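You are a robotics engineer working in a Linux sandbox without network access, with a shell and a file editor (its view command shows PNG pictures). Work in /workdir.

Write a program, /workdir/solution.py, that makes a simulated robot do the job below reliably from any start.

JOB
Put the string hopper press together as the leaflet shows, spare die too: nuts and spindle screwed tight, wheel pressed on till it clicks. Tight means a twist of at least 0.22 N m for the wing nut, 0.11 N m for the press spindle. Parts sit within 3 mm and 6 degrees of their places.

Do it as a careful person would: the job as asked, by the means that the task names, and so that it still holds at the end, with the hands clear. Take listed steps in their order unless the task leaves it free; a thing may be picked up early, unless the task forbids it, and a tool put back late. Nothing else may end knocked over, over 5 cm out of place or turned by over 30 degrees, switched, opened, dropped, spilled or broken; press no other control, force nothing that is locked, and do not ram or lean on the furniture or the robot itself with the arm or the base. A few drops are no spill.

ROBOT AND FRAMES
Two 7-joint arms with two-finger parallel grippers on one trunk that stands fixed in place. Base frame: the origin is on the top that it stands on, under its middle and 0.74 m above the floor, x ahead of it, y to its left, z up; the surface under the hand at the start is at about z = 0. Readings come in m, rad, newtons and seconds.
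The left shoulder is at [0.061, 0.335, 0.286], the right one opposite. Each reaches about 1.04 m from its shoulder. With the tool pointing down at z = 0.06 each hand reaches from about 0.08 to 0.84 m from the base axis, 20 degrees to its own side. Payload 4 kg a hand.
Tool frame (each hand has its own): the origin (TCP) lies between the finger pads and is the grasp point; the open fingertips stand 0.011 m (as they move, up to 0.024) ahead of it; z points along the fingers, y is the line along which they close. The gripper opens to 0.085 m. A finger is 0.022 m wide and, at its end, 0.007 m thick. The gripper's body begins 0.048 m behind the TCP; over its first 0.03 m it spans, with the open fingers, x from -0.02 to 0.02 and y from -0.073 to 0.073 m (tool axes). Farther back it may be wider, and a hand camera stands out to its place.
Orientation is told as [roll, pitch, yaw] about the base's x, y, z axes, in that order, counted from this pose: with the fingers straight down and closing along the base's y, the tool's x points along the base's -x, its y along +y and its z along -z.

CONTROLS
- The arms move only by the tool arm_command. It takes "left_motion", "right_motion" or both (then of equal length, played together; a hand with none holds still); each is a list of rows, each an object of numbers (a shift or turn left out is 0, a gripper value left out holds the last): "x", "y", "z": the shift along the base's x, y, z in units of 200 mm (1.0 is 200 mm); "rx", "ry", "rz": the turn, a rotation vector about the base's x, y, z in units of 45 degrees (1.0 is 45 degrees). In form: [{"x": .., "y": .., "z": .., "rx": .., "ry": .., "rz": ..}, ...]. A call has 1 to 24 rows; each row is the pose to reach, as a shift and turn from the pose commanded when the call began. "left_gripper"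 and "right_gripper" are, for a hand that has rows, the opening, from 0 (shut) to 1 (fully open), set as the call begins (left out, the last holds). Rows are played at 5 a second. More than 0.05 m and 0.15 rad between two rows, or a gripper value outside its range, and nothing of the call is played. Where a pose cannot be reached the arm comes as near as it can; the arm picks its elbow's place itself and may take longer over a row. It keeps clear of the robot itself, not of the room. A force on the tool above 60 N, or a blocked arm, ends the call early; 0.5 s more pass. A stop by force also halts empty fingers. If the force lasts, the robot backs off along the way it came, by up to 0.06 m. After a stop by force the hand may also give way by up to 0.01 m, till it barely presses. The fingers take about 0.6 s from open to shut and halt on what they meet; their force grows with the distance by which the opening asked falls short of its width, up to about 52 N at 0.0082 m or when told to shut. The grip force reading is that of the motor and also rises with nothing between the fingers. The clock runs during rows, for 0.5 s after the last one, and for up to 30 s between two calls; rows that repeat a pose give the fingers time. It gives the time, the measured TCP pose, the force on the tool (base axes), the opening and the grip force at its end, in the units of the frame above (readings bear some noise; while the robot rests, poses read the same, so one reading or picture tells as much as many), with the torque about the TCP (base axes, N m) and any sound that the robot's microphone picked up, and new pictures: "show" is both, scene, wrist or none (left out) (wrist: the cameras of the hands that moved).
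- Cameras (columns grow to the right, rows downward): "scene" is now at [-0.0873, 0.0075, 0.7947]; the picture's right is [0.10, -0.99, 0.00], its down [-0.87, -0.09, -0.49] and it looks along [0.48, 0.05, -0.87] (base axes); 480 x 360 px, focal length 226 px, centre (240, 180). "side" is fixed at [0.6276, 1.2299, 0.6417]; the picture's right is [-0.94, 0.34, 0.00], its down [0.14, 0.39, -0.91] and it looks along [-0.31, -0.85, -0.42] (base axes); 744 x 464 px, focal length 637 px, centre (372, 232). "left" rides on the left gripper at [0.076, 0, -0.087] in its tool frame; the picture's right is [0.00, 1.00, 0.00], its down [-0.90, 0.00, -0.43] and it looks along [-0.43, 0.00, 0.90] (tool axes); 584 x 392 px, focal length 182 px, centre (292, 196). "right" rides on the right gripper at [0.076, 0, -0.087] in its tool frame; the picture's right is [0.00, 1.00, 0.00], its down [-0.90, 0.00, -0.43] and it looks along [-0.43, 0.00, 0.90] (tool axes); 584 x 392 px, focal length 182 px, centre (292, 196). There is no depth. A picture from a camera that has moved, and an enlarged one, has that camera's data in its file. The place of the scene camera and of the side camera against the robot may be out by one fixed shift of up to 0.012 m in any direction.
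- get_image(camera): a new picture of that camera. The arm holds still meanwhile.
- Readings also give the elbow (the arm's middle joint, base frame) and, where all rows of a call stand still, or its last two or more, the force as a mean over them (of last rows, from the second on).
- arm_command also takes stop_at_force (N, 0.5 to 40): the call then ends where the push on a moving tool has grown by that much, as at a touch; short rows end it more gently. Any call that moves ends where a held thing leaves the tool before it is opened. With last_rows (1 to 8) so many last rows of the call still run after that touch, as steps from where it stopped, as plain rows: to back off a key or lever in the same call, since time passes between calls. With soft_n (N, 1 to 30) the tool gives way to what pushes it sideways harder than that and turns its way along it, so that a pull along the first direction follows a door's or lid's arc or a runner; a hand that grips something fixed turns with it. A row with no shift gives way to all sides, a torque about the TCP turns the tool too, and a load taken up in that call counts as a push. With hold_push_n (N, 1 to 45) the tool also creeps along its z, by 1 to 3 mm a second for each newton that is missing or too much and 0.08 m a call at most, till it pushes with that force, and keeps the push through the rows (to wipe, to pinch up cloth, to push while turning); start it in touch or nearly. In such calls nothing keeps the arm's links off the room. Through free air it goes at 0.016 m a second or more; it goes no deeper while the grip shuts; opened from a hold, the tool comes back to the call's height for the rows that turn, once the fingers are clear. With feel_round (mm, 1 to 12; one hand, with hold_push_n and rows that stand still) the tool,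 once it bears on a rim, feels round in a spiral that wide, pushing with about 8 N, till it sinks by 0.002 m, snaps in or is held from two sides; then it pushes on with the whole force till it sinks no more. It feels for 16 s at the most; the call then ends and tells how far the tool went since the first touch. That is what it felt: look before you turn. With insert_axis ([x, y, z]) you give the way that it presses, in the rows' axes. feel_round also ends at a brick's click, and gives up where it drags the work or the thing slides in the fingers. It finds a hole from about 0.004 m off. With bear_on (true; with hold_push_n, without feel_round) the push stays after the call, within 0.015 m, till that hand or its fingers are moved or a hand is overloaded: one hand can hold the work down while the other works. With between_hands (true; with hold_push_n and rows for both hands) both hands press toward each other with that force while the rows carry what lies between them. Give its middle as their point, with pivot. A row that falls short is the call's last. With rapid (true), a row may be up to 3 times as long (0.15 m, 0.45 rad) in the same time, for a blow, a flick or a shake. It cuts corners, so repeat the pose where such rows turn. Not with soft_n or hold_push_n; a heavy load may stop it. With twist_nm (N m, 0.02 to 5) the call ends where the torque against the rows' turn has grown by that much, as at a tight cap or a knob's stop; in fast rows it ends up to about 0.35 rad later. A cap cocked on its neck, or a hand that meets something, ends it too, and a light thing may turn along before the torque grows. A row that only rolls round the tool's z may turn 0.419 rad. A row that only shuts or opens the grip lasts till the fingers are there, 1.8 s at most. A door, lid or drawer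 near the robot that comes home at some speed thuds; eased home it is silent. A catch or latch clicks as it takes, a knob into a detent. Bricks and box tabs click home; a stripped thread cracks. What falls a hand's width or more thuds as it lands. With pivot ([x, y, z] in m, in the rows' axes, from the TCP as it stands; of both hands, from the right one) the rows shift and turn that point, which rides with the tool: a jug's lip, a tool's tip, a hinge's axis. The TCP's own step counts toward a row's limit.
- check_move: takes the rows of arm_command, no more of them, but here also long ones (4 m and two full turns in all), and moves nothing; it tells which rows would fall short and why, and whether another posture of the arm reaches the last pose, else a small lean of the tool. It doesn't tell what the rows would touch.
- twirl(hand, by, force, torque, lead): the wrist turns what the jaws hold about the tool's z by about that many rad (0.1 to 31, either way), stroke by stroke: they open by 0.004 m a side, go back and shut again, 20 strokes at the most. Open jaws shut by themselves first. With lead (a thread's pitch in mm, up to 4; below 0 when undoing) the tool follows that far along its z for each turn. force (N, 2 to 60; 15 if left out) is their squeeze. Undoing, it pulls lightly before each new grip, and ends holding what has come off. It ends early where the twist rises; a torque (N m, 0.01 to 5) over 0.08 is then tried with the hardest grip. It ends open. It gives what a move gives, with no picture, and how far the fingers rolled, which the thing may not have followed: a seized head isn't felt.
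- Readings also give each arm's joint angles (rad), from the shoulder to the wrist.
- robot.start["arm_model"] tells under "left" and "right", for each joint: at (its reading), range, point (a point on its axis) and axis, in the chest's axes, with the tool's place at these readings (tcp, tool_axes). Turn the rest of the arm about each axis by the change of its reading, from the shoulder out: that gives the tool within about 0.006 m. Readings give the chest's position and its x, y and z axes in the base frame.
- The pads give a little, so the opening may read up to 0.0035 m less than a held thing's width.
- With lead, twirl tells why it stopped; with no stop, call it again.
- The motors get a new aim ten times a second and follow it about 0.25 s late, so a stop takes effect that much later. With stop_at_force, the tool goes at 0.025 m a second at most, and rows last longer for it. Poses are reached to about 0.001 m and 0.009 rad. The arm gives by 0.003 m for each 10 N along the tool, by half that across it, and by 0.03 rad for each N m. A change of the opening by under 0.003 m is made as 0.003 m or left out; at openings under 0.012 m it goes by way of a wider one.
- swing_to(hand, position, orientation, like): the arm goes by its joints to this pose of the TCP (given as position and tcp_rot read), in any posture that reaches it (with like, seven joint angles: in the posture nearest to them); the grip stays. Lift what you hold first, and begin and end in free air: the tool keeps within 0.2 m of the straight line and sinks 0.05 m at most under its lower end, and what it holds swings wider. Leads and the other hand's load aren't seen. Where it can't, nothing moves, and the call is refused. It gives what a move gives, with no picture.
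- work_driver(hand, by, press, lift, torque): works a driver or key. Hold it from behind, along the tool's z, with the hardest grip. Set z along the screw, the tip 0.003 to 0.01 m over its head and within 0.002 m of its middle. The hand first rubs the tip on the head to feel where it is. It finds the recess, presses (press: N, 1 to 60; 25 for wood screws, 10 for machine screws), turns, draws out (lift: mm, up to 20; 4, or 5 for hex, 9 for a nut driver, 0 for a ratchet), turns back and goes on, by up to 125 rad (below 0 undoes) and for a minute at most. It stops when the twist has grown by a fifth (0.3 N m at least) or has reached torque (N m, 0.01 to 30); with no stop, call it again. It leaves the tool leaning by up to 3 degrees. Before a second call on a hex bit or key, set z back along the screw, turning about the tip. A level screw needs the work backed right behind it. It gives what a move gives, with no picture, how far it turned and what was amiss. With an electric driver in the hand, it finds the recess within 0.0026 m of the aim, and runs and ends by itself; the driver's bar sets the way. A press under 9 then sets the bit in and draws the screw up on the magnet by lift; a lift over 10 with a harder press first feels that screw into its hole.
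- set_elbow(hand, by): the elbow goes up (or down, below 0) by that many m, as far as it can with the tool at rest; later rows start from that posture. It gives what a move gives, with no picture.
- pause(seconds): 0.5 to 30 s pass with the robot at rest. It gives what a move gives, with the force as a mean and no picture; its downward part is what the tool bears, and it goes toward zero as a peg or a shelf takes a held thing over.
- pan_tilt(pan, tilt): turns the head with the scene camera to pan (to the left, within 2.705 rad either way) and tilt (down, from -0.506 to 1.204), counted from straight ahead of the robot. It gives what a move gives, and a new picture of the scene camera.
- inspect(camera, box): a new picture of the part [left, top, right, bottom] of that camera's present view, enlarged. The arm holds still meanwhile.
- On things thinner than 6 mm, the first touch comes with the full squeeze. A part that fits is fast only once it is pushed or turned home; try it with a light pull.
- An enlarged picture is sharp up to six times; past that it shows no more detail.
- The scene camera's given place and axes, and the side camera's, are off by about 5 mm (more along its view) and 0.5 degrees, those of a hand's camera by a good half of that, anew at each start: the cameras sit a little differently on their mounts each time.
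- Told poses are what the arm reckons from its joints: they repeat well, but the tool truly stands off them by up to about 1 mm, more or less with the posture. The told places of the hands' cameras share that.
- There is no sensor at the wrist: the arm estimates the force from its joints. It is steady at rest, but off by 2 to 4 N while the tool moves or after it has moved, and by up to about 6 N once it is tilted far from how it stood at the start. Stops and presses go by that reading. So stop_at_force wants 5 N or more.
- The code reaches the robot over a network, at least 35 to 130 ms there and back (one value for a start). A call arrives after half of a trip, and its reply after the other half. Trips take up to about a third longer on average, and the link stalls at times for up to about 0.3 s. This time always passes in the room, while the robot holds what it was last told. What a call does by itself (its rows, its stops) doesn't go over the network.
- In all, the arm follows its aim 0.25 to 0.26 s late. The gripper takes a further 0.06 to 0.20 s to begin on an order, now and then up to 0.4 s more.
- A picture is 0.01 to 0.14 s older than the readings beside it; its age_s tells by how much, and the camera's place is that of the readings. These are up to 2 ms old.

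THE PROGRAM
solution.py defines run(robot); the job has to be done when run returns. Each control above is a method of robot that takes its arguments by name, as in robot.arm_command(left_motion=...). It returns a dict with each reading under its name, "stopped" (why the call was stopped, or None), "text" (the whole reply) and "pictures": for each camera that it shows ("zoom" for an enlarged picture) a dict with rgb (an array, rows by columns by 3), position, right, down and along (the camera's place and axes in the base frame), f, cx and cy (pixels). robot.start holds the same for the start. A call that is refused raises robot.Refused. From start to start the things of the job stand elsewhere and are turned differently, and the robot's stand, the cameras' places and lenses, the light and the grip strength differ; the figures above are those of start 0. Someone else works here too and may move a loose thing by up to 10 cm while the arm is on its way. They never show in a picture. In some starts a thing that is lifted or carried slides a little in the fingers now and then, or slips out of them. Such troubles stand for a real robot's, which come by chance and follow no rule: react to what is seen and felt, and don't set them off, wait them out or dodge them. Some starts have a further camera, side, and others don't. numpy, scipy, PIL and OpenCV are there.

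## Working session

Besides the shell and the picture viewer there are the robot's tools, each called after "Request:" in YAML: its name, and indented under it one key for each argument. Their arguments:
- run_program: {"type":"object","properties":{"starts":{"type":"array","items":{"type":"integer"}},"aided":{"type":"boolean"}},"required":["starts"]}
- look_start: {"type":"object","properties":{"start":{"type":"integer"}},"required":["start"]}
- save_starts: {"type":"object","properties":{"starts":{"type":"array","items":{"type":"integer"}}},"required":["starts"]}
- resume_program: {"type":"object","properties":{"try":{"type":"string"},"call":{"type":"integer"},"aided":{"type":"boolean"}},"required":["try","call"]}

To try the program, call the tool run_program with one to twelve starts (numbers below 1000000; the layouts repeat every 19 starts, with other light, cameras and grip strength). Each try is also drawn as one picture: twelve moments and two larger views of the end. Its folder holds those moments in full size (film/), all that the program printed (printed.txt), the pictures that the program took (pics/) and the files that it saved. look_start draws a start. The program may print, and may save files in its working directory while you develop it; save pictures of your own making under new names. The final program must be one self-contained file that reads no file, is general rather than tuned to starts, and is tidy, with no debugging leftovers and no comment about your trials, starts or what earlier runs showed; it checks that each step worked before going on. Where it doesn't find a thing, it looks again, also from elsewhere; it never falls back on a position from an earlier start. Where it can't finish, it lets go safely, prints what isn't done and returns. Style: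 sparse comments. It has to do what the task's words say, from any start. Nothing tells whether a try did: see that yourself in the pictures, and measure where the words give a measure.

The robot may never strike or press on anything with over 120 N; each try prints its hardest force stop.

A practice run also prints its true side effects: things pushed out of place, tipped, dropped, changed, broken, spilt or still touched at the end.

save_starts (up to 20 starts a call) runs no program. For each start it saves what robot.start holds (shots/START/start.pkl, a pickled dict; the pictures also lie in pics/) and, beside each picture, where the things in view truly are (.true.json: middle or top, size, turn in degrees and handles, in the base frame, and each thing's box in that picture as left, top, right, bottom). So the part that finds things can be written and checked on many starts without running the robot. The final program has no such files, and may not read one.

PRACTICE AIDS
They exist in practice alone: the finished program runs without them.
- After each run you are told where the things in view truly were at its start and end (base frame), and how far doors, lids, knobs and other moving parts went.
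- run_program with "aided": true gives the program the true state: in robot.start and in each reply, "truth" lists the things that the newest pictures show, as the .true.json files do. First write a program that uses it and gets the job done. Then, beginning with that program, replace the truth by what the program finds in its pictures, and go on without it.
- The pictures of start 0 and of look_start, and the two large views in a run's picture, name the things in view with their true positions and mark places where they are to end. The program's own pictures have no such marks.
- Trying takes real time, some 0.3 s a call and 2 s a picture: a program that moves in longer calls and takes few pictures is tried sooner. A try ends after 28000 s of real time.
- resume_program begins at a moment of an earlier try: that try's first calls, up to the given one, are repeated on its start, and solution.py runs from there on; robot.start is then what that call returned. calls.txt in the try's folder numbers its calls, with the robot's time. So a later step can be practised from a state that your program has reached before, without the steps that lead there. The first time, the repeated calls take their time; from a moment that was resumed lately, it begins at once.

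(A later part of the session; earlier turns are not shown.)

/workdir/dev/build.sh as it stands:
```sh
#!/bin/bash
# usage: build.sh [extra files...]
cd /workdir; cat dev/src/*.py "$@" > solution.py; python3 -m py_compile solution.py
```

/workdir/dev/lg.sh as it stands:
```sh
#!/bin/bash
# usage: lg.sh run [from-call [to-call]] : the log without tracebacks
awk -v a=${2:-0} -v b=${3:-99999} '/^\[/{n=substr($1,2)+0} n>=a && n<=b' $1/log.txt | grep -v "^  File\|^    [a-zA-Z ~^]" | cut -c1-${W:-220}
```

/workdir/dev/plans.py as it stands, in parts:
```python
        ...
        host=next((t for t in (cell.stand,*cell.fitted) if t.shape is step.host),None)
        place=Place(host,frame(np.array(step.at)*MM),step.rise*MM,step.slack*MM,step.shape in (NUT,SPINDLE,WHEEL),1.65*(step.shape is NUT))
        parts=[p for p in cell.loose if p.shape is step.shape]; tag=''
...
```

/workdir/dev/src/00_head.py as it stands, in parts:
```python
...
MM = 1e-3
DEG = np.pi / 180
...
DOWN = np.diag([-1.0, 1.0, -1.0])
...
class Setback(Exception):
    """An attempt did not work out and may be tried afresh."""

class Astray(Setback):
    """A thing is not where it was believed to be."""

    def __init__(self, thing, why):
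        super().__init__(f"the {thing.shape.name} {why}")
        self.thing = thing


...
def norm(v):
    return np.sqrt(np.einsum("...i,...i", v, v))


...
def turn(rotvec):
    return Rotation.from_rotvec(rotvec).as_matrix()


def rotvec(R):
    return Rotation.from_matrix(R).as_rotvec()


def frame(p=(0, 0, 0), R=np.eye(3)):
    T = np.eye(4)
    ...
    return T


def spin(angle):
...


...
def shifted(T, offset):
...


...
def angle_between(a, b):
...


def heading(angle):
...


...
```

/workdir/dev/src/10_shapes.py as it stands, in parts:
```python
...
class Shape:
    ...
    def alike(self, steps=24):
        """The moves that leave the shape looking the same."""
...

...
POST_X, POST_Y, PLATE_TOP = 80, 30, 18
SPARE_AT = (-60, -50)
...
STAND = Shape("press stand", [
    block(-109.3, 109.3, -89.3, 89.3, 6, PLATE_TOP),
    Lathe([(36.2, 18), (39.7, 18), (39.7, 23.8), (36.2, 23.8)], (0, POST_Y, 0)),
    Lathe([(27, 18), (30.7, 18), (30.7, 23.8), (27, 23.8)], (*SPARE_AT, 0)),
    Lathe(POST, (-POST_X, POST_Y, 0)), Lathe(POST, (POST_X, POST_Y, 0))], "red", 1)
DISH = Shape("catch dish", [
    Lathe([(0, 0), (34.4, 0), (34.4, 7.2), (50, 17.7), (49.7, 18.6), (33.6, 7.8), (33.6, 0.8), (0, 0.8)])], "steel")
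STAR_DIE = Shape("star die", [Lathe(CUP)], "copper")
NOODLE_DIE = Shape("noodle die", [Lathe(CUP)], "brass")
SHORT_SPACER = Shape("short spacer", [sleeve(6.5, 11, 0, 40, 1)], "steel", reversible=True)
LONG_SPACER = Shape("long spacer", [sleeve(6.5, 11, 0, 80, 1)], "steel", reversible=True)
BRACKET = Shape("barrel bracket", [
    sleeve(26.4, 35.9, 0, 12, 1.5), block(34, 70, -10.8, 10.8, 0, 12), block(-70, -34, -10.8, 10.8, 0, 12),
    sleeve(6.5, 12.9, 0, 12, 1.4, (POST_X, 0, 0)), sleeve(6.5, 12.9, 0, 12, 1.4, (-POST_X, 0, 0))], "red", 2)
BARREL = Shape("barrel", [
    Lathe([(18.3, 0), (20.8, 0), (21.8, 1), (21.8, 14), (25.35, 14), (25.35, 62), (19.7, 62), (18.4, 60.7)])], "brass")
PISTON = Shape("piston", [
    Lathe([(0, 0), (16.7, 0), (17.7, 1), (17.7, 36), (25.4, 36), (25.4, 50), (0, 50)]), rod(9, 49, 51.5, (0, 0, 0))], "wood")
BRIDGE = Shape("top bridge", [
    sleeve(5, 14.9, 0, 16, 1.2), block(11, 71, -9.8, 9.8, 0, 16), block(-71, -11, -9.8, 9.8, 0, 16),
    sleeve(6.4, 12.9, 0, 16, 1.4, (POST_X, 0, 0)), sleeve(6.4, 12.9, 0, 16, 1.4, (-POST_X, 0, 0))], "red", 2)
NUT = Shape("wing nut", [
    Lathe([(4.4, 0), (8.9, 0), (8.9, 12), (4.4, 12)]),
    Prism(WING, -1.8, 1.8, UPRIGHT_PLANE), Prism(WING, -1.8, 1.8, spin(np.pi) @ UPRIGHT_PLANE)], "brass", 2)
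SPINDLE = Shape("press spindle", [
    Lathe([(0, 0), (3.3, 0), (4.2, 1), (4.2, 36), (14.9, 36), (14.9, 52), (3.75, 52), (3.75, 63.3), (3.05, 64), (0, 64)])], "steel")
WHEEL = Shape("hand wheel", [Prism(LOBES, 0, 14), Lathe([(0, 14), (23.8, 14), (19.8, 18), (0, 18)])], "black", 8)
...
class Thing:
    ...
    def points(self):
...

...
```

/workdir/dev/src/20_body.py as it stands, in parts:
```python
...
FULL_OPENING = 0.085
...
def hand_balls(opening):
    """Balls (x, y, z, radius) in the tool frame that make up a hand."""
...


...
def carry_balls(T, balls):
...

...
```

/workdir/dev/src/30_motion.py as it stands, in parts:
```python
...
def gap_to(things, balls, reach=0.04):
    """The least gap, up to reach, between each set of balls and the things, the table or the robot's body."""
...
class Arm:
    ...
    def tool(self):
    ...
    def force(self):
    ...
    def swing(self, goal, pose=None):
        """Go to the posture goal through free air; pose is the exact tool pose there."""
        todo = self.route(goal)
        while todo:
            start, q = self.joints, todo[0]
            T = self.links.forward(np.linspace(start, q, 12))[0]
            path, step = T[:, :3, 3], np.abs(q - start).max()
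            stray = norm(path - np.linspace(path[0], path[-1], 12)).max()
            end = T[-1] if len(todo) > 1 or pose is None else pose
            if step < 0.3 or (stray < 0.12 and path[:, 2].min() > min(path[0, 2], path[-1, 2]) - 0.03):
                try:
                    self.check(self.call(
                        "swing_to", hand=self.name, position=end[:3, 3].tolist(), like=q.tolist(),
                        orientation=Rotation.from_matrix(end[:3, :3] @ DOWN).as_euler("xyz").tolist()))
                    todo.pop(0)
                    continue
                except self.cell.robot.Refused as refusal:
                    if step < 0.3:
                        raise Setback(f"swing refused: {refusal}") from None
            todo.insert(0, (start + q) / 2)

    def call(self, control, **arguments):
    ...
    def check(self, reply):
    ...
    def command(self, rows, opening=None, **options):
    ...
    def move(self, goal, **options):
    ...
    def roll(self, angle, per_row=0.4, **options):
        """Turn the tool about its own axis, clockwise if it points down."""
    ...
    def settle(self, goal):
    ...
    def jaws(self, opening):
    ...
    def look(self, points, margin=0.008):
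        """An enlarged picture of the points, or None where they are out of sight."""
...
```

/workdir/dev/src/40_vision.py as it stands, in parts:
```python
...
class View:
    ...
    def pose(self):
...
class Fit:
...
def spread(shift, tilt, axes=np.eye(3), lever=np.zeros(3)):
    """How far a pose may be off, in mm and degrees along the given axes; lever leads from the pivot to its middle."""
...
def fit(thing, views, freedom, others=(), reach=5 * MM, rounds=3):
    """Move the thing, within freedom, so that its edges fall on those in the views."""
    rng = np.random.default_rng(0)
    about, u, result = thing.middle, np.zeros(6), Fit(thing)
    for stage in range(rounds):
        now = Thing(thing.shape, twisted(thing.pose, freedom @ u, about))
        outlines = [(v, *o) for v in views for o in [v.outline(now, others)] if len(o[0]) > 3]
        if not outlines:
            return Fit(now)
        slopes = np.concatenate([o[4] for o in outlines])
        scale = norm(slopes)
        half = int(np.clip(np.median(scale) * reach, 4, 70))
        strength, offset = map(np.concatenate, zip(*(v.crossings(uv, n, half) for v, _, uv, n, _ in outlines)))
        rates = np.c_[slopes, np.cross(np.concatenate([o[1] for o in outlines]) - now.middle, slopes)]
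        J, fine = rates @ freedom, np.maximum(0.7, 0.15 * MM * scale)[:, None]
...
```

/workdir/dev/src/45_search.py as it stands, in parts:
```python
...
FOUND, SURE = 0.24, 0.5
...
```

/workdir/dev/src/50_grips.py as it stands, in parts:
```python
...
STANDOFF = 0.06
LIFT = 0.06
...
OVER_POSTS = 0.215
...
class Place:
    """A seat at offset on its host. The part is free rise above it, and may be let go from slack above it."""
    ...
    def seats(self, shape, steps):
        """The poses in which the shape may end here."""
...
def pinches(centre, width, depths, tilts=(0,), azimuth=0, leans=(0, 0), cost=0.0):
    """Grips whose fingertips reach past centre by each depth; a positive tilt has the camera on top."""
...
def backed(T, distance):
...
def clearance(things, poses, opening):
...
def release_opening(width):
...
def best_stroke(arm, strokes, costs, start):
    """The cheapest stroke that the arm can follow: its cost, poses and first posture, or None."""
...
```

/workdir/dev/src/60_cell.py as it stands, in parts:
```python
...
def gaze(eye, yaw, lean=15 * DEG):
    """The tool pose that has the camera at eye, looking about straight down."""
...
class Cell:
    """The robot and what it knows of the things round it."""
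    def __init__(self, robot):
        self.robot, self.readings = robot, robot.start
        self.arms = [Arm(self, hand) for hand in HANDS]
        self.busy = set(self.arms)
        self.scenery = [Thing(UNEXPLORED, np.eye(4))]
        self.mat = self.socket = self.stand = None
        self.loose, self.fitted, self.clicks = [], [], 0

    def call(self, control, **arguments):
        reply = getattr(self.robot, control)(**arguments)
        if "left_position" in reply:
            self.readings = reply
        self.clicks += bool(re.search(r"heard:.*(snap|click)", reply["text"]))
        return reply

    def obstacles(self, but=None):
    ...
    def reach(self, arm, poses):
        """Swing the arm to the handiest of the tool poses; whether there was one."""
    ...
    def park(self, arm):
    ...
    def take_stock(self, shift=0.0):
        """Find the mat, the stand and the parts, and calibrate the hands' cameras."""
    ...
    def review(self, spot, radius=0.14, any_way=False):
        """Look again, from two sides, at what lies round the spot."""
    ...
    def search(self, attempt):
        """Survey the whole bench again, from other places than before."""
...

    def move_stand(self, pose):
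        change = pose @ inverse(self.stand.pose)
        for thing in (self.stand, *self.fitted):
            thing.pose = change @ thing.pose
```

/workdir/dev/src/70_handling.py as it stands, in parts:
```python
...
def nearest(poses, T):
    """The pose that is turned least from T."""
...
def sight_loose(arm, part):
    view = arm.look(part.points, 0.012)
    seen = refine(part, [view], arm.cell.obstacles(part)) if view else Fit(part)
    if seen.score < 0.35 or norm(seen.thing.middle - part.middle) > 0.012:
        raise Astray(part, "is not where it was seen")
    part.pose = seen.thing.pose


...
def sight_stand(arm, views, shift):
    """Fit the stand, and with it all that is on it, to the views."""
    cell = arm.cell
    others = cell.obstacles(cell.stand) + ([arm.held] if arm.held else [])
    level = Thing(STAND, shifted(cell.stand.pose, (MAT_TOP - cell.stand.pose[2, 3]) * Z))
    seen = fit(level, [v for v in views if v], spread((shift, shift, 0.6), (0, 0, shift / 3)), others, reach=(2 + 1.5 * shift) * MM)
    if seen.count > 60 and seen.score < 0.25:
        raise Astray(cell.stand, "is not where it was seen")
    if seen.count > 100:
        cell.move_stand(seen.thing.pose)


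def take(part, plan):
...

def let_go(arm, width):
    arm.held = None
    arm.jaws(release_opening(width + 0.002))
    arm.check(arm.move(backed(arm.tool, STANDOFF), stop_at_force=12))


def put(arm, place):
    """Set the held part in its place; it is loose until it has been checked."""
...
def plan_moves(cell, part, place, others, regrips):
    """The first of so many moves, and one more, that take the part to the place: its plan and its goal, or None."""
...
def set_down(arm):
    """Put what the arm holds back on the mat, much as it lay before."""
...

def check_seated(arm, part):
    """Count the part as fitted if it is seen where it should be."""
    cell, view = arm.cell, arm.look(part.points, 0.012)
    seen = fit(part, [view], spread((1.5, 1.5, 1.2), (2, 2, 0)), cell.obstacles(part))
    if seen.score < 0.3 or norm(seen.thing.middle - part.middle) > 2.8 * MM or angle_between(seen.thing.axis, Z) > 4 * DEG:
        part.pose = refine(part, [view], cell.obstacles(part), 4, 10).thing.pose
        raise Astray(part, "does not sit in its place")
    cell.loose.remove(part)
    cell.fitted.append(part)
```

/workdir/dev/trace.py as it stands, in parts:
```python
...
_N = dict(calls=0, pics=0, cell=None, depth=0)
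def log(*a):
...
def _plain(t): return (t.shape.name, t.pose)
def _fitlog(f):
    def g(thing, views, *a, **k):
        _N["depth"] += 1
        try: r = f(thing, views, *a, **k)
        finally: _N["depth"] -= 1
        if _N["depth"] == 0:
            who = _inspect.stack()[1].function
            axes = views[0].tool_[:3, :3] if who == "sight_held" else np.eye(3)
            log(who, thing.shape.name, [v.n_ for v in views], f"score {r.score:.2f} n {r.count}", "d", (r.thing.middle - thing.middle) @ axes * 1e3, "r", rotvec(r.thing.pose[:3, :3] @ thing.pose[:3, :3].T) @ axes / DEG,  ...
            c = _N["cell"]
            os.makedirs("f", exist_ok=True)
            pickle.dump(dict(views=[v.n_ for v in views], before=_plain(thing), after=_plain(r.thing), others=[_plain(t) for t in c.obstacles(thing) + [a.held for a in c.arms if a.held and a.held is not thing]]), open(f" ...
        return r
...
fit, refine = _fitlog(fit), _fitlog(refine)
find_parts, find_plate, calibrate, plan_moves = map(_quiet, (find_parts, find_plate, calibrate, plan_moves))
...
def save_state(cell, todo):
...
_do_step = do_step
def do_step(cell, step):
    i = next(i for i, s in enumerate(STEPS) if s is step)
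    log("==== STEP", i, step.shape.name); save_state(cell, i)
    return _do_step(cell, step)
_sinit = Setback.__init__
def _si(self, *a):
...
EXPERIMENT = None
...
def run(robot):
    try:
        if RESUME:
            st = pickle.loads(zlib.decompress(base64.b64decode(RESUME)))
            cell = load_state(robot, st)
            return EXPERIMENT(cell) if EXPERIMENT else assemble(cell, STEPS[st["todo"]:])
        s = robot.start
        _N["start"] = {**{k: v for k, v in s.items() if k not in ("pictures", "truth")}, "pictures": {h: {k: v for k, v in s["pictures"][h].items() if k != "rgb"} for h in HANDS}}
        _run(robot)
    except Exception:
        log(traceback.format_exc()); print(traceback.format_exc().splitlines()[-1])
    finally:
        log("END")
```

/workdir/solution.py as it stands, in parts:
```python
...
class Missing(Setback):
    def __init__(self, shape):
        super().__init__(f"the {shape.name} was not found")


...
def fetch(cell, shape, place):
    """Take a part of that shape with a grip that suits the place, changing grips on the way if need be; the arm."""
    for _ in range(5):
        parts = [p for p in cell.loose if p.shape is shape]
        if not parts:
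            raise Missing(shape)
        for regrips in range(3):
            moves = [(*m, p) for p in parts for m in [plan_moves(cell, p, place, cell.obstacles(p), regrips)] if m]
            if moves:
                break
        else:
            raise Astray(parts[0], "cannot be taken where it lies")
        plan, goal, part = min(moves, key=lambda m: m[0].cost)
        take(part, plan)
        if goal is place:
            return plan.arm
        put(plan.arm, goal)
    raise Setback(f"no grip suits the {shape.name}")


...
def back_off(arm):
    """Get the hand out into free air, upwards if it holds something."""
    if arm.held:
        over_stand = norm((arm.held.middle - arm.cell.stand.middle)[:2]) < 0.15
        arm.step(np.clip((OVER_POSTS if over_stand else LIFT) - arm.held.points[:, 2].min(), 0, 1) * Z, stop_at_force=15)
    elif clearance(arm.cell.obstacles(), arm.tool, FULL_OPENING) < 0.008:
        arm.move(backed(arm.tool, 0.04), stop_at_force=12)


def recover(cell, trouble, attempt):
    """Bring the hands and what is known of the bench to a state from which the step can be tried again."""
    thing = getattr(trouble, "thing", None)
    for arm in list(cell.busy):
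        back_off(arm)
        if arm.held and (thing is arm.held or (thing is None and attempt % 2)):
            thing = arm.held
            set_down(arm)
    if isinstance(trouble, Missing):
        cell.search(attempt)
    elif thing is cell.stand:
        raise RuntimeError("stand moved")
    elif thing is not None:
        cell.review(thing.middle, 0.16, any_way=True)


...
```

```bash
cd /workdir; cat > dev/src/75_fastening.py <<'EOF'


# --------------------------------------------------------------- fastening

PITCH_MM = 1.25
NUT_TWIST, SPINDLE_TWIST = 0.5, 0.25  # N m, well over what is asked, as the reading may be out
NUT_HOME, SPINDLE_HOME = 0.166, 0.142
WRIST_RANGE = 2.7
HUB_GRIP, = pinches((0, 0, 6), 17.8, (4,))
COLLAR_GRIP, = pinches((0, 0, 44), 29.8, (5,))
WHEEL_PUSH, = pinches((0, 0, 18), 0, (0,))


def centre_on(arm, part, grip):
    """Measure a part that stands on its thread or stub; the nearest tool pose for the grip."""
    seen = sight_upright(arm, part, 0)
    if seen.score < 0.3:
        raise Astray(part, "is not where it was put")
    part.pose = seen.thing.pose
    return nearest(part.pose @ part.shape.alike(720) @ grip.pose, arm.tool)


def close_in(arm, goal):
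    if norm(goal[:3, 3] - arm.tool[:3, 3]) > 4 * MM:
        arm.check(arm.move(goal, stop_at_force=9))
    arm.settle(goal)


def check_home(arm, part, height):
    withdraw(arm)
    centre_on(arm, part, HUB_GRIP)
    if part.pose[2, 3] - arm.cell.stand.pose[2, 3] > height + 2.5 * MM:
        raise Setback(f"the {part.shape.name} binds before it is home")


def nut_stroke(arm, nut):
    """Grip the hub between the wings, turn it by up to half a turn and let go; the twist at the end."""
    ahead = rotvec(arm.tool[:3, :3].T @ centre_on(arm, nut, HUB_GRIP)[:3, :3])[2]
    arm.check(arm.roll((arm.wrist + ahead + WRIST_RANGE) % np.pi - WRIST_RANGE - arm.wrist))
    close_in(arm, nearest(nut.pose @ NUT.alike() @ HUB_GRIP.pose, arm.tool))
    arm.jaws(0)
    if abs(arm.opening - HUB_GRIP.width) > 3 * MM:
        arm.jaws(0.05)
        raise Setback("the fingers missed the wing nut's hub")
    if arm.roll(min(np.pi, WRIST_RANGE - arm.wrist), 0.1, twist_nm=NUT_TWIST)["stopped"]:
        for _ in range(16):
            if arm.twist > 1.4 * NUT_TWIST or arm.wrist > WRIST_RANGE + 0.2:
                break
            arm.check(arm.roll(4 * DEG))
    loaded = arm.twist
    arm.jaws(0.05)
    return loaded - arm.twist


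def screw_nut(cell, nut):
    arm = hover(cell, nut, 0.05)
    for _ in range(30):
        if nut_stroke(arm, nut) > NUT_TWIST:
            return check_home(arm, nut, NUT_HOME)
    raise Setback("the wing nut does not come tight")


def screw_spindle(cell, spindle):
    arm = hover(cell, spindle, 0.045)
    for _ in range(10):
        close_in(arm, centre_on(arm, spindle, COLLAR_GRIP))
        height = arm.tool[2, 3]
        reply = arm.call("twirl", hand=arm.name, by=25, force=30, torque=SPINDLE_TWIST, lead=PITCH_MM)
        spindle.pose = shifted(spindle.pose, (arm.tool[2, 3] - height) * Z)
        if "twist" in (reply["stopped"] or "") and reply["fingers rolled"] < 0.5:
            return check_home(arm, spindle, SPINDLE_HOME)
    raise Setback("the press spindle does not come tight")


def press_wheel(cell, wheel):
    """Push on the wheel's middle with shut fingers, harder and harder, till it clicks."""
    if cell.clicked:
        return
    arm = hover(cell, wheel, 0)
    top = centre_on(arm, wheel, WHEEL_PUSH)
    close_in(arm, backed(top, 4 * MM))
    arm.move(backed(top, -6 * MM), stop_at_force=8)
    for push in (20, 30, 38, 45):
        if not cell.clicked:
            arm.command([{}] * 8, hold_push_n=push)
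    for _ in range(8):
        if not cell.clicked and arm.force[2] < 53:
            arm.step(-1 * MM * Z)
    arm.step(0.02 * Z)
    withdraw(arm)
    if not cell.clicked:
        raise Setback("the hand wheel does not click")
EOF
python3 - <<'EOF'
def sub(f, a, b, n=1):
    s = open(f).read(); assert a in s, (f, a); open(f, 'w').write(s.replace(a, b) if n == 0 else s.replace(a, b, n))
c = 'dev/src/60_cell.py'
sub(c, "self.loose, self.fitted, self.clicks = [], [], 0", "self.loose, self.fitted, self.clicked = [], [], False")
sub(c, "self.clicks += bool(", "self.clicked |= bool(")
sub(c, """        reply = getattr(self.robot, control)(**arguments)
""", """        try:
            reply = getattr(self.robot, control)(**arguments)
        except self.robot.Refused as refusal:
            raise Refusal(f"{control} was refused: {refusal}") from None
""")
sub(c, """    def move_stand(self, pose):""", """    def refind_stand(self):
        \"\"\"Look for the stand from high above, with a hand that is free.\"\"\"
        arm, middle = next(a for a in self.arms if not a.held), self.stand.middle
        poses = [np.array([gaze((np.clip(middle[0], 0.25, 0.4), middle[1] + side, 0.5), yaw * DEG) for yaw in (90, -90)]) for side in (-0.08, 0.08)]
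        ring = np.array([middle * [1, 1, 0] + 0.26 * heading(a) for a in np.arange(8) * np.pi / 4])
        views = [arm.look(ring, 0) for T in poses if self.reach(arm, T)]
        fits = [fit(self.stand, views, spread((4, 4, 1), (0, 0, 2)), self.obstacles(self.stand), reach=0.012)]
        if fits[0].score < SURE:
            fits.append(fit(find_plate(STAND, "red", views, 0.028, self.before_leaflet), views, spread((1, 1, 0.5), (0, 0, 0.3))))
        self.move_stand(max(fits, key=lambda f: f.score).thing.pose)

    def move_stand(self, pose):""")
sub('dev/src/00_head.py', "class Astray(Setback):", 'class Refusal(Setback):\n    """The robot did not take a call."""\n\n\nclass Astray(Setback):')
m = 'dev/src/30_motion.py'
sub(m, """                except self.cell.robot.Refused as refusal:
                    if step < 0.3:
                        raise Setback(f"swing refused: {refusal}") from None
""", """                except Refusal:
                    if step < 0.3:
                        raise
""")
sub('dev/src/40_vision.py', "outlines = [(v, *o) for v in views for o in", "outlines = [(v, *o) for v in views if v for o in")
h = 'dev/src/70_handling.py'
sub(h, """    view = arm.look(part.points, 0.012)
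    seen = refine(part, [view], arm.cell.obstacles(part)) if view else Fit(part)
""", """    seen = refine(part, [arm.look(part.points, 0.012)], arm.cell.obstacles(part))
""")
sub(h, "fit(level, [v for v in views if v], spread", "fit(level, views, spread")
sub(h, """def let_go(arm, width):
    arm.held = None
    arm.jaws(release_opening(width + 0.002))
    arm.check(arm.move(backed(arm.tool, STANDOFF), stop_at_force=12))
""", """def withdraw(arm):
    arm.check(arm.move(backed(arm.tool, STANDOFF), stop_at_force=12))


def let_go(arm, width):
    arm.held = None
    arm.jaws(release_opening(width + 0.002))
    withdraw(arm)
""")
s = open(h).read()
s = s[:s.index("def check_seated")] + '''def hover(cell, part, opening):
    """Bring the handier hand, pointing down, over a part on the stand; the arm."""
    top = part.pose[:3, 3] + part.shape.height * Z
    high = np.r_[top[:2], max(top[2] + STANDOFF, OVER_POSTS + 0.04)]
    strokes = np.array([[frame(p, turn(a * Z) @ DOWN) for p in (high, high - STANDOFF * Z)] for a in np.arange(24) * np.pi / 12])
    costs = 10 * (0.04 - gap_to(cell.obstacles(), carry_balls(strokes[:, 0], hand_balls(opening))))
    options = [(best, arm) for arm in cell.arms if (best := best_stroke(arm, strokes, costs, arm.joints))]
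    if not options:
        raise Setback(f"the {part.shape.name} is out of reach")
    (_, stroke, posture), arm = min(options, key=lambda o: o[0][0])
    arm.jaws(opening)
    cell.swing(arm, posture, stroke[0])
    return arm


def sight_upright(arm, part, tilt):
    """Fit a part that stands on the press about where it is believed to be; a nut may have turned."""
    view, others = arm.look(part.points, 0.012), arm.cell.obstacles(part)
    freedom = spread((1.5, 1.5, 1.2), (tilt, tilt, {NUT: 8, WHEEL: 4}.get(part.shape, 0)))
    guesses = [Thing(part.shape, part.pose @ spin(a * DEG)) for a in (range(0, 180, 20) if part.shape is NUT else [0])]
    return max((fit(guess, [view], freedom, others) for guess in guesses), key=lambda f: f.score)


def sits_right(arm, part, least_score):
    seen = sight_upright(arm, part, 2)
    return seen.score > least_score and norm(seen.thing.middle - part.middle) < 2.8 * MM and angle_between(seen.thing.axis, Z) < 4 * DEG
'''
open(h, 'w').write(s)
EOF
cat > dev/src/80_job.py <<'EOF'


# ----------------------------------------------------------------- the job

ATTEMPTS = 12


class Missing(Setback):
    def __init__(self, shape):
        super().__init__(f"the {shape.name} was not found")


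@dataclass
class Step:
    """A part, and its seat, rise and slack (see Place) in mm on its host."""
    shape: Shape
    host: Shape
    at: tuple
    rise: float
    slack: float
    fasten: object = None


STEPS = [
    Step(STAR_DIE, STAND, (*SPARE_AT, PLATE_TOP), 6, 6),
    Step(DISH, STAND, (0, POST_Y, PLATE_TOP), 6, 6),
    *(Step(SHORT_SPACER, STAND, (x, POST_Y, PLATE_TOP), 164, 27) for x in (-POST_X, POST_X)),
    Step(BRACKET, STAND, (0, POST_Y, 58), 124, 3),
    Step(NOODLE_DIE, BRACKET, (0, 0, 0), 12, 8),
    Step(BARREL, NOODLE_DIE, (0, 0, 3.7), 14, 4),
    Step(PISTON, BARREL, (0, 0, 26), 36, 8),
    *(Step(LONG_SPACER, STAND, (x, POST_Y, 70), 112, 5) for x in (-POST_X, POST_X)),
    Step(BRIDGE, STAND, (0, POST_Y, 150), 32, 3),
    *(Step(NUT, STAND, (x, POST_Y, 174), 8, 3.5, screw_nut) for x in (-POST_X, POST_X)),
    Step(SPINDLE, BRIDGE, (0, 0, 1.5), 14.5, 5, screw_spindle),
    Step(WHEEL, SPINDLE, (0, 0, 53.4), 10.6, 3, press_wheel)]


def fetch(cell, shape, place):
    """Take a part of that shape with a grip that suits the place, changing grips on the way if need be; the arm."""
    for _ in range(5):
        parts = [p for p in cell.loose if p.shape is shape]
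        if not parts:
            raise Missing(shape)
        for regrips in range(3):
            moves = [(*m, p) for p in parts for m in [plan_moves(cell, p, place, cell.obstacles(p), regrips)] if m]
            if moves:
                break
        else:
            raise Astray(parts[0], "cannot be taken where it lies")
        plan, goal, part = min(moves, key=lambda m: m[0].cost)
        take(part, plan)
        if goal is place:
            return plan.arm
        put(plan.arm, goal)
    raise Setback(f"no grip suits the {shape.name}")


def mount(cell, shape, place):
    """Set a part in the place and see that it sits there."""
    cell.clicked = False
    arm = next((a for a in cell.arms if a.held), None) or fetch(cell, shape, place)
    part = arm.held
    put(arm, place)
    if not sits_right(arm, part, 0.3):
        raise Astray(part, "does not sit in its place")
    cell.loose.remove(part)
    cell.fitted.append(part)


def place_for(cell, step):
    host = next(t for t in (cell.stand, *cell.fitted) if t.shape is step.host)
    return Place(host, frame(np.array(step.at) * MM), step.rise * MM, step.slack * MM)


def do_step(cell, index):
    step = STEPS[index]
    if len(cell.fitted) == index:
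        mount(cell, step.shape, place_for(cell, step))
    if step.fasten:
        step.fasten(cell, cell.fitted[index])


def back_off(arm):
    """Get the hand out into free air, upwards if it holds something."""
    if arm.held:
        over_stand = norm((arm.held.middle - arm.cell.stand.middle)[:2]) < 0.15
        arm.step(np.clip((OVER_POSTS if over_stand else LIFT) - arm.held.points[:, 2].min(), 0, 1) * Z, stop_at_force=15)
    elif clearance(arm.cell.obstacles(), arm.tool, FULL_OPENING) < 0.008:
        arm.move(backed(arm.tool, 0.04), stop_at_force=12)


def landed_in_place(cell, part, place):
    """Whether a part that went astray over its place sits in it after all; it then counts as fitted."""
    if norm((part.middle - place.pose[:3, 3])[:2]) > 0.04:
        return False
    if part in cell.loose:
        cell.loose.remove(part)
    seated = Thing(part.shape, nearest(place.seats(part.shape, 720), part.pose))
    if sits_right(hover(cell, seated, FULL_OPENING), seated, 0.42):
        cell.fitted.append(seated)
    return seated in cell.fitted


def recover(cell, index, trouble, attempt):
    """Bring the hands and what is known of the bench to a state from which the step can be tried again."""
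    thing = getattr(trouble, "thing", None)
    for arm in list(cell.busy):
        back_off(arm)
        if arm.held and (thing is arm.held or (thing is None and attempt % 2 == 0)):
            thing = arm.held
            set_down(arm)
    if isinstance(trouble, Missing):
        cell.search(attempt)
    elif thing is cell.stand or thing in cell.fitted:
        cell.refind_stand()
    elif thing is not None and not landed_in_place(cell, thing, place_for(cell, STEPS[index])):
        cell.review(thing.middle, 0.16, any_way=True)


def persist(action, remedy):
    """Try the action till it works, with the remedy before each new attempt."""
    trouble = None
    for attempt in range(ATTEMPTS):
        try:
            if trouble:
                remedy(trouble, attempt)
            return action(attempt)
        except Setback as setback:
            trouble = setback
    raise trouble


def stand_clear(cell):
    """Let go of what the hands hold and take them away from the work."""
    for arm in sorted(cell.busy, key=lambda a: a.held is None):
        back_off(arm)
        if arm.held:
            set_down(arm)
        cell.park(arm)


def assemble(cell, todo):
    while todo:
        persist(lambda _: do_step(cell, todo[0]), lambda *how: recover(cell, todo[0], *how))
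        todo.pop(0)


def run(robot):
    cell, todo = Cell(robot), list(range(len(STEPS)))
    try:
        persist(lambda attempt: cell.take_stock(0.03 * (attempt % 3) * (-1) ** attempt), lambda *_: None)
        assemble(cell, todo)
    except Setback as trouble:
        print(f"Stopped: {trouble}. Not done: {', '.join(STEPS[i].shape.name for i in todo)}.")
    try:
        persist(lambda _: stand_clear(cell), lambda *_: None)
    except Setback as trouble:
        print(f"The hands could not be taken clear: {trouble}.")
EOF
python3 - <<'EOF'
def sub(f, a, b, n=1):
    s = open(f).read(); assert a in s, (f, a); open(f, 'w').write(s.replace(a, b) if n == 0 else s.replace(a, b, n))
t='/workdir/dev/trace.py'
sub(t, """def do_step(cell, step):
    i = next(i for i, s in enumerate(STEPS) if s is step)
    log("==== STEP", i, step.shape.name); save_state(cell, i)
    return _do_step(cell, step)
""", """def do_step(cell, i):
    log("==== STEP", i, STEPS[i].shape.name); save_state(cell, i)
    return _do_step(cell, i)
_recover = recover
def recover(cell, i, *a):
    save_state(cell, i); return _recover(cell, i, *a)
_su = sight_upright
def sight_upright(arm, part, tilt):
    _N["depth"] += 1
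    try: r = _su(arm, part, tilt)
    finally: _N["depth"] -= 1
    log("upright", part.shape.name, f"score {r.score:.2f} n {r.count}", "d", (r.thing.middle - part.middle) * 1e3, "foot %.1f" % ((r.thing.pose[2, 3] - arm.cell.stand.pose[2, 3]) * 1e3), "yaw %.0f" % (np.arctan2(r.thing.pose[1, 0], r.thing.pose[0, 0]) / DEG % 180), "tilt %.1f" % (angle_between(r.thing.axis, Z) / DEG))
    os.makedirs("f", exist_ok=True)
    pickle.dump(dict(views=[_N["calls"]], before=_plain(part), after=_plain(r.thing), others=[_plain(t) for t in arm.cell.obstacles(part)]), open(f"f/{_N['calls']}_{part.shape.name.split()[-1]}.pkl", "wb"))
    return r
_ns = nut_stroke
def nut_stroke(*a):
    r = _ns(*a); log("TWIST %.2f" % r); return r
""")
sub(t, "return EXPERIMENT(cell) if EXPERIMENT else assemble(cell, STEPS[st[\"todo\"]:])", "return EXPERIMENT(cell) if EXPERIMENT else (assemble(cell, list(range(st[\"todo\"], len(STEPS)))), stand_clear(cell))")
sub(t, "        if _N[\"depth\"] == 0:\n            who", "        views = [v for v in views if v]\n        if _N[\"depth\"] == 0 and views:\n            who")
p='/workdir/dev/plans.py'
sub(p, ",step.shape in (NUT,SPINDLE,WHEEL),1.65*(step.shape is NUT))", ")")
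EOF
dev/resume.sh runs/015_start2 288; cat dev/off.py | head -8; LATE=1 python3 dev/plans.py 0 1 2 3 4 5 6 7 8 9 10 11 12 13 14 15 16 17 18
```

```text
import pickle,time,glob,sys,json
for f in sorted(glob.glob('/workdir/dev/src/*.py')): exec(compile(open(f).read(),f,'exec'))
np.set_printoptions(precision=3,suppress=True,linewidth=170)
sys.path.insert(0,'/workdir/dev')
from meas import sheet,rect,loadpic
class FakeArm:
    def __init__(s,name): s.name=name; s.camera_error=np.eye(4)
    def robot_in_sight(s):
0 2.7l  4.9l  2.6l  1.2l cpu 7
1 3.0l  3.1l  2.5r  1.8l cpu 5
2 3.0r  3.6l  2.3r  0.9l cpu 5
3 3.6l  3.3l(12)+2.8l  2.8l  1.5r cpu 13
4 2.7r  2.6r  4.2r  2.0l cpu 8
5 2.5r  2.9r(21)+2.5l  3.6l  1.3l cpu 13
6 2.3r  3.3l  2.1r  1.7l cpu 8
7 3.0l  2.8l(12)+3.4l  2.2r  1.3l cpu 13
8 2.5r  3.8l  2.2r  1.1l cpu 6
9 2.6l  3.7l  2.1l  1.3l cpu 4
10 2.5l  2.6l  2.5r  1.9l cpu 8
11 2.9r  3.1l  2.8l  1.8l cpu 7
12 2.6l  3.5r  2.3r  1.0l cpu 7
13 2.4r  3.5r  2.3r  1.0l cpu 7
14 2.3l  2.8r  2.1l  2.3l cpu 8
15 2.7l  4.2l(12)+2.8r  2.4l  1.5l cpu 13
16 4.6l  3.0l(12)+3.1l  2.3r  1.3l cpu 12
17 2.8l  3.3l(12)+2.8r  2.7l  1.4l cpu 13
18 3.1l  4.5l(35)+3.2r  3.9l  1.0l cpu 14
```

Request:
resume_program:
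  try: "015_start2"
  call: 288

```text
start 2: the program ran to its end; ended at 1190 s after 328 calls; force stops 0; side effects: none; picture: runs/035_start2/film.png
truly, at the start (base frame, m): press stand middle [0.36, -0.035, 0.101], turned -90.0 degrees; steel catch dish middle [0.533, 0.375, 0.02], turned 56.0 degrees; short spacer middle [0.269, 0.329, 0.03], turned 72.0 degrees; long spacer middle [0.223, 0.328, 0.05], turned -178.0 degrees; short spacer middle [0.233, -0.029, 0.03], turned 53.0 degrees; long spacer middle [0.216, 0.286, 0.05], turned 62.0 degrees; barrel bracket middle [0.475, -0.325, 0.028], turned -90.0 degrees; brass noodle die middle [0.147, 0.097, 0.009], turned -171.0 degrees; copper star die middle [0.355, 0.326, 0.019], turned 69.0 degrees; brass barrel middle [0.485, 0.239, 0.041], turned -64.0 degrees; wooden piston middle [0.395, 0.137, 0.036], turned -117.0 degrees; top bridge middle [0.385, -0.325, 0.03], turned -90.0 degrees; wing nut middle [0.235, -0.258, 0.019], turned -23.0 degrees; wing nut middle [0.321, -0.39, 0.019], turned 31.0 degrees; press spindle middle [0.304, -0.286, 0.025], turned 5.0 degrees; black hand wheel middle [0.182, -0.148, 0.017], turned 71.0 degrees
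truly, at the end (base frame, m): press stand middle [0.36, -0.035, 0.101], turned -90.0 degrees; steel catch dish middle [0.391, -0.034, 0.038], turned -21.0 degrees; short spacer middle [0.39, 0.045, 0.048], turned -31.0 degrees; long spacer middle [0.39, -0.116, 0.12], turned 81.0 degrees; short spacer middle [0.39, -0.116, 0.048], turned 23.0 degrees; long spacer middle [0.39, 0.045, 0.12], turned -21.0 degrees; barrel bracket middle [0.391, -0.036, 0.074], turned -90.0 degrees; brass noodle die middle [0.391, -0.036, 0.077], turned 142.0 degrees; copper star die middle [0.311, 0.025, 0.037], turned 24.0 degrees; brass barrel middle [0.392, -0.036, 0.103], turned -94.0 degrees; wooden piston middle [0.393, -0.036, 0.124], turned -177.0 degrees; top bridge middle [0.391, -0.035, 0.168], turned -90.0 degrees; wing nut middle [0.39, 0.045, 0.187], turned -75.0 degrees; wing nut middle [0.39, -0.115, 0.187], turned 138.0 degrees; press spindle middle [0.391, -0.035, 0.184], turned -167.0 degrees; black hand wheel middle [0.391, -0.035, 0.213], turned 128.0 degrees
```

```bash
cd /workdir; W=200 dev/lg.sh runs/035_start2 | grep "STEP\|TWIST\|SETB\|heard\|twirl\|plan \|upright\|END\|Error" | cut -c1-230; cat runs/035_start2/printed.txt
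```

```text
[288 t=433] ==== STEP 11 wing nut
[288 t=433] plan wing nut regrips 0 cpu 1.7 press stand [389.8  44.6 183.8] right 4.37 w 12 z [0.0, 1.0, 0.0] at [ 16.9 -18.5  19.2]
[288 t=433] plan wing nut regrips 0 cpu 1.4 press stand [389.8  44.6 183.8] left 4.33 w 12 z [-0.1, 0.98, -0.14] at [ 18.7 -18.2  21.9]
[315 t=472] upright wing nut score 0.67 n 280 d [ 0.5  0.3 -0.4] foot 173.6 yaw 147 tilt 0.9
[319 t=479] upright wing nut score 0.63 n 291 d [ 0.1  0.  -1.2] foot 172.8 yaw 149 tilt 0.0
[326 t=494] TWIST 0.03
[327 t=494] upright wing nut score 0.60 n 270 d [-0.1 -0.2 -0.5] foot 172.2 yaw 168 tilt 0.0
[333 t=506] TWIST 0.02
[334 t=506] upright wing nut score 0.62 n 278 d [ 0.2 -0.5 -0.1] foot 172.1 yaw 32 tilt 0.0
[339 t=519] TWIST -0.06
[340 t=519] upright wing nut score 0.64 n 269 d [-0.2 -0.2  0.1] foot 172.3 yaw 38 tilt 0.0
[347 t=533] TWIST 0.12
[348 t=533] upright wing nut score 0.65 n 271 d [-0.   0.2 -0.9] foot 171.4 yaw 39 tilt 0.0
[354 t=550] TWIST 0.10
[355 t=550] upright wing nut score 0.65 n 274 d [-0.  -0.  -0.5] foot 170.9 yaw 42 tilt 0.0
[360 t=563] TWIST -0.06
[361 t=563] upright wing nut score 0.66 n 270 d [ 0.3  0.1 -0.9] foot 170.0 yaw 42 tilt 0.0
[367 t=576] TWIST 0.02
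[368 t=576] upright wing nut score 0.66 n 274 d [-0.3 -0.5 -0.4] foot 169.5 yaw 44 tilt 0.0
[373 t=588] TWIST 0.04
[374 t=588] upright wing nut score 0.61 n 269 d [-0.   0.1 -0.5] foot 169.0 yaw 44 tilt 0.0
[379 t=601] TWIST 0.21
[380 t=601] upright wing nut score 0.63 n 265 d [ 0.3  0.4 -0.8] foot 168.2 yaw 45 tilt 0.0
[386 t=615] TWIST 0.04
[387 t=615] upright wing nut score 0.63 n 261 d [ 0.4  0.4 -1. ] foot 167.3 yaw 45 tilt 0.0
[393 t=628] TWIST 0.10
[394 t=628] upright wing nut score 0.61 n 264 d [-0.  -0.3 -0.6] foot 166.6 yaw 45 tilt 0.0
[399 t=640] TWIST 0.28
[400 t=640] upright wing nut score 0.57 n 272 d [ 0.1 -0.2 -0.8] foot 165.8 yaw 46 tilt 0.0
[415 t=659] TWIST 0.90
[417 t=662] upright wing nut score 0.63 n 274 d [-0.1  0.2 -0.2] foot 165.6 yaw 105 tilt 0.0
[417 t=662] ==== STEP 12 wing nut
[417 t=662] plan wing nut regrips 0 cpu 1.3 press stand [ 390.6 -115.1  183.9] right 3.91 w 12 z [-0.1, 0.98, -0.14] at [ 18.7 -18.2  21.9]
[442 t=699] upright wing nut score 0.65 n 276 d [-1.5 -0.1  0.9] foot 174.9 yaw 175 tilt 0.5
[449 t=713] upright wing nut score 0.63 n 310 d [-1.5  0.1 -0.7] foot 173.3 yaw 176 tilt 0.0
[455 t=729] TWIST -0.11
[456 t=729] upright wing nut score 0.60 n 269 d [ 0.1  0.1 -0.8] foot 172.5 yaw 10 tilt 0.0
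[461 t=741] TWIST 0.13
[462 t=741] upright wing nut score 0.56 n 270 d [ 0.  -0.1 -0.8] foot 171.7 yaw 12 tilt 0.0
[467 t=754] TWIST 0.14
[468 t=754] upright wing nut score 0.57 n 274 d [ 0.1  0.  -0.7] foot 171.0 yaw 13 tilt 0.0
[474 t=768] TWIST 0.02
[475 t=768] upright wing nut score 0.57 n 274 d [ 0.   0.2 -0.7] foot 170.3 yaw 13 tilt 0.0
[481 t=782] TWIST 0.03
[482 t=782] upright wing nut score 0.59 n 278 d [-0.1 -0.2 -0.4] foot 169.9 yaw 14 tilt 0.0
[487 t=795] TWIST 0.13
[488 t=795] upright wing nut score 0.59 n 267 d [ 0.3 -0.1 -0.8] foot 169.1 yaw 14 tilt 0.0
[493 t=808] TWIST 0.05
[494 t=808] upright wing nut score 0.58 n 261 d [-0.1  0.3 -0.2] foot 168.9 yaw 14 tilt 0.0
[499 t=821] TWIST -0.07
[500 t=821] upright wing nut score 0.57 n 265 d [-0.  -0.3 -0.8] foot 168.0 yaw 14 tilt 0.0
[505 t=834] TWIST 0.03
[506 t=834] upright wing nut score 0.57 n 268 d [ 0.2  0.  -0.6] foot 167.4 yaw 15 tilt 0.0
[512 t=847] TWIST -0.22
[513 t=847] upright wing nut score 0.56 n 263 d [ 0.1  0.4 -0.7] foot 166.7 yaw 15 tilt 0.0
[519 t=861] TWIST 0.04
[520 t=861] upright wing nut score 0.53 n 280 d [ 0.1 -0.1 -0.6] foot 166.1 yaw 15 tilt 0.0
[525 t=875] TWIST -0.05
[526 t=875] upright wing nut score 0.57 n 227 d [ 0.2 -0.3 -0.9] foot 165.2 yaw 15 tilt 0.0
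[534 t=887] TWIST 0.77
[536 t=890] upright wing nut score 0.54 n 259 d [-0.6  0.5  0. ] foot 165.3 yaw 138 tilt 0.0
[536 t=890] ==== STEP 13 press spindle
[536 t=890] plan press spindle regrips 0 cpu 0.4 top bridge [391.4 -35.9 161.4] left 2.64 w 30 z [-0.77, 0.0, -0.64] at [12.1  0.  54.1]
[548 t=908] !!!! SETBACK swing_to was refused: it found no way there; nothing moved
[549 t=908] !!!! SETBACK swing_to was refused: it found no way there; nothing moved
[564 t=928] upright press spindle score 0.51 n 312 d [ 0.  -0.1 -0.3] foot 151.2 yaw 1 tilt 0.3
[568 t=933] upright press spindle score 0.54 n 312 d [-0.1  0.   0.1] foot 151.6 yaw 1 tilt 0.0
[571 t=1000]     twirl l  {'by': 25, 'force': 30, 'torque': 0.25, 'lead': 1.25} -> [390.7 -35.5 221.9] F [ 1.2 -2.   0.9] T [29. 23. 13.] o 44.9 ff 0.0 j7 2.761  fingers rolled: 14.835 | strokes: 6
[572 t=1000] upright press spindle score 0.63 n 312 d [ 0.3 -0.4 -0.7] foot 148.2 yaw 1 tilt 0.0
[574 t=1061]     twirl l  {'by': 25, 'force': 30, 'torque': 0.25, 'lead': 1.25} -> [390.5 -35.5 217.6] F [ 1.4 -1.4  1.2] T [ 27.  38. -13.] o 44.9 ff 0.0 j7 2.761  fingers rolled: 12.566 | strokes: 5
[575 t=1061] upright press spindle score 0.62 n 312 d [-0.  -0.2  0.2] foot 145.3 yaw 1 tilt 0.0
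[577 t=1127]     twirl l  {'by': 25, 'force': 30, 'torque': 0.25, 'lead': 1.25} -> [390.6 -34.8 216.9] F [ 1.3 -1.8 -0.3] T [34. 17.  3.] o 44.4 ff 0.1 j7 -0.094 STOP the twist at the wrist rose to th
[578 t=1127] upright press spindle score 0.52 n 312 d [-0.6  0.6 -1.8] foot 142.6 yaw 1 tilt 0.0
[580 t=1140]     twirl l  {'by': 25, 'force': 30, 'torque': 0.25, 'lead': 1.25} -> [390.7 -35.7 214.8] F [ 1.8 -0.6 -1.5] T [13. 25. 12.] o 44.9 ff 0.1 j7 -0.007 STOP the twist at the wrist rose to th
[582 t=1143] upright press spindle score 0.51 n 312 d [ 0.3 -0.1  0.1] foot 142.6 yaw 1 tilt 0.0
[582 t=1143] ==== STEP 14 hand wheel
[582 t=1143] plan hand wheel regrips 0 cpu 0.4 press spindle [391.2 -35.6 205.5] left 1.25 w 56 z [0.0, 0.0, -1.0] at [ 0.   0.  21.5]
[602 t=1166] upright hand wheel score 0.58 n 573 d [-0.5  0.2 -0.1] foot 196.0 yaw 60 tilt 0.3
[605 t=1168] upright hand wheel score 0.60 n 471 d [-0.5 -0.1 -0.1] foot 195.9 yaw 60 tilt 0.0
[616 t=1190] END
```

```bash
cd /workdir; W=400 dev/lg.sh runs/035_start2 603 | cut -c1-330; dev/build.sh dev/trace.py
```

```text
[603 t=1168]     arm_c l [0 0 0 0 0 0] {'left_gripper': 0.0} -> [391.4 -34.2 286.1] F [ 1.9 -0.9 -0.9] T [ 17.  21. -10.] o 0.0 ff 36.5 j7 0.787  
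[604 t=1168]     swing l   -> [391.7 -35.2 284.1] F [ 1.7 -1.5 -0.6] T [16. 32.  2.] o 0.0 ff 36.5 j7 0.747  
[605 t=1168] upright hand wheel score 0.60 n 471 d [-0.5 -0.1 -0.1] foot 195.9 yaw 60 tilt 0.0
[606 t=1170]     arm_c l [ -0.4  -0.6 -32.1  -0.1   0.2   0.2] {'stop_at_force': 9} -> [391.2 -35.8 251.2] F [ 0.8 -1.   0.4] T [12. 26.  3.] o 0.0 ff 36.0 j7 0.724  
[607 t=1171]     arm_c l [ 0.1 -0.   0.8 -0.  -0.3  0.3]  -> [391.4 -36.  252.9] F [ 1.  -0.5 -1.2] T [ 3. 10. -7.] o 0.0 ff 35.9 j7 0.712  
[608 t=1172]     arm_c l [-0.1  0.2 -0.9 -0.   0.2 -0.2]  -> [391.4 -35.8 251.2] F [ 0.6 -0.8 -0.7] T [ 7.  9. -6.] o 0.0 ff 36.3 j7 0.712  
[609 t=1173]     arm_c l [-0.1 -0.  -9.2 -0.   0.2 -0.2] {'stop_at_force': 8} -> [391.8 -36.2 247.1] F [0.5 0.8 1.9] T [-7.  6. 24.] o 0.0 ff 35.6 j7 0.721 STOP stopped in row 1 (left hand): the force on the tool changed by as much as was asked; the commanded pose now lies on the row's line, as far a left joints allow a turn abo
[610 t=1176]     arm_c l [0 0 0 0 0 0] {'hold_push_n': 20} -> [391.7 -36.4 246.8] F [-1.4  5.  21. ] T [ 2.  8. 16.] o 0.0 ff 36.0 j7 0.717  
[611 t=1178]     arm_c l [0 0 0 0 0 0] {'hold_push_n': 30} -> [391.7 -36.4 246.7] F [-2.1  7.  29.8] T [ 4. 10. 16.] o 0.0 ff 35.3 j7 0.716  
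[612 t=1180]     arm_c l [0 0 0 0 0 0] {'hold_push_n': 38} -> [391.2 -35.5 245.5] F [-2.   9.1 37.6] T [-7. 41. 15.] o 0.0 ff 34.9 j7 0.71  left joints allow a turn about the tool's z of: [2.618, -4.189] | heard: snap
[613 t=1180]     arm_c l [ 0.  0. 20.  0.  0.  0.]  -> [391.4 -35.5 245.7] F [1.5 1.2 3.2] T [ 7. 41. 19.] o 0.0 ff 35.2 j7 0.717  
[614 t=1184]     arm_c l [ 0.2  0.1 60.   0.   0.   0. ] {'stop_at_force': 12} -> [390.5 -36.3 305.8] F [ 0.6 -0.4 -1.5] T [ 19.  18. -23.] o 0.0 ff 35.8 j7 0.768  
[615 t=1187]     swing l   -> [497.5 346.8 371.5] F [ 1.1 -0.8  0.1] T [16. 23.  5.] o 0.0 ff 36.3 j7 0.89  
[616 t=1190]     swing l   -> [299.6 620.4 420.1] F [ 1.5 -1.  -0.8] T [41. 22. -5.] o 0.0 ff 36.1 j7 0.995  
[616 t=1190] END
```

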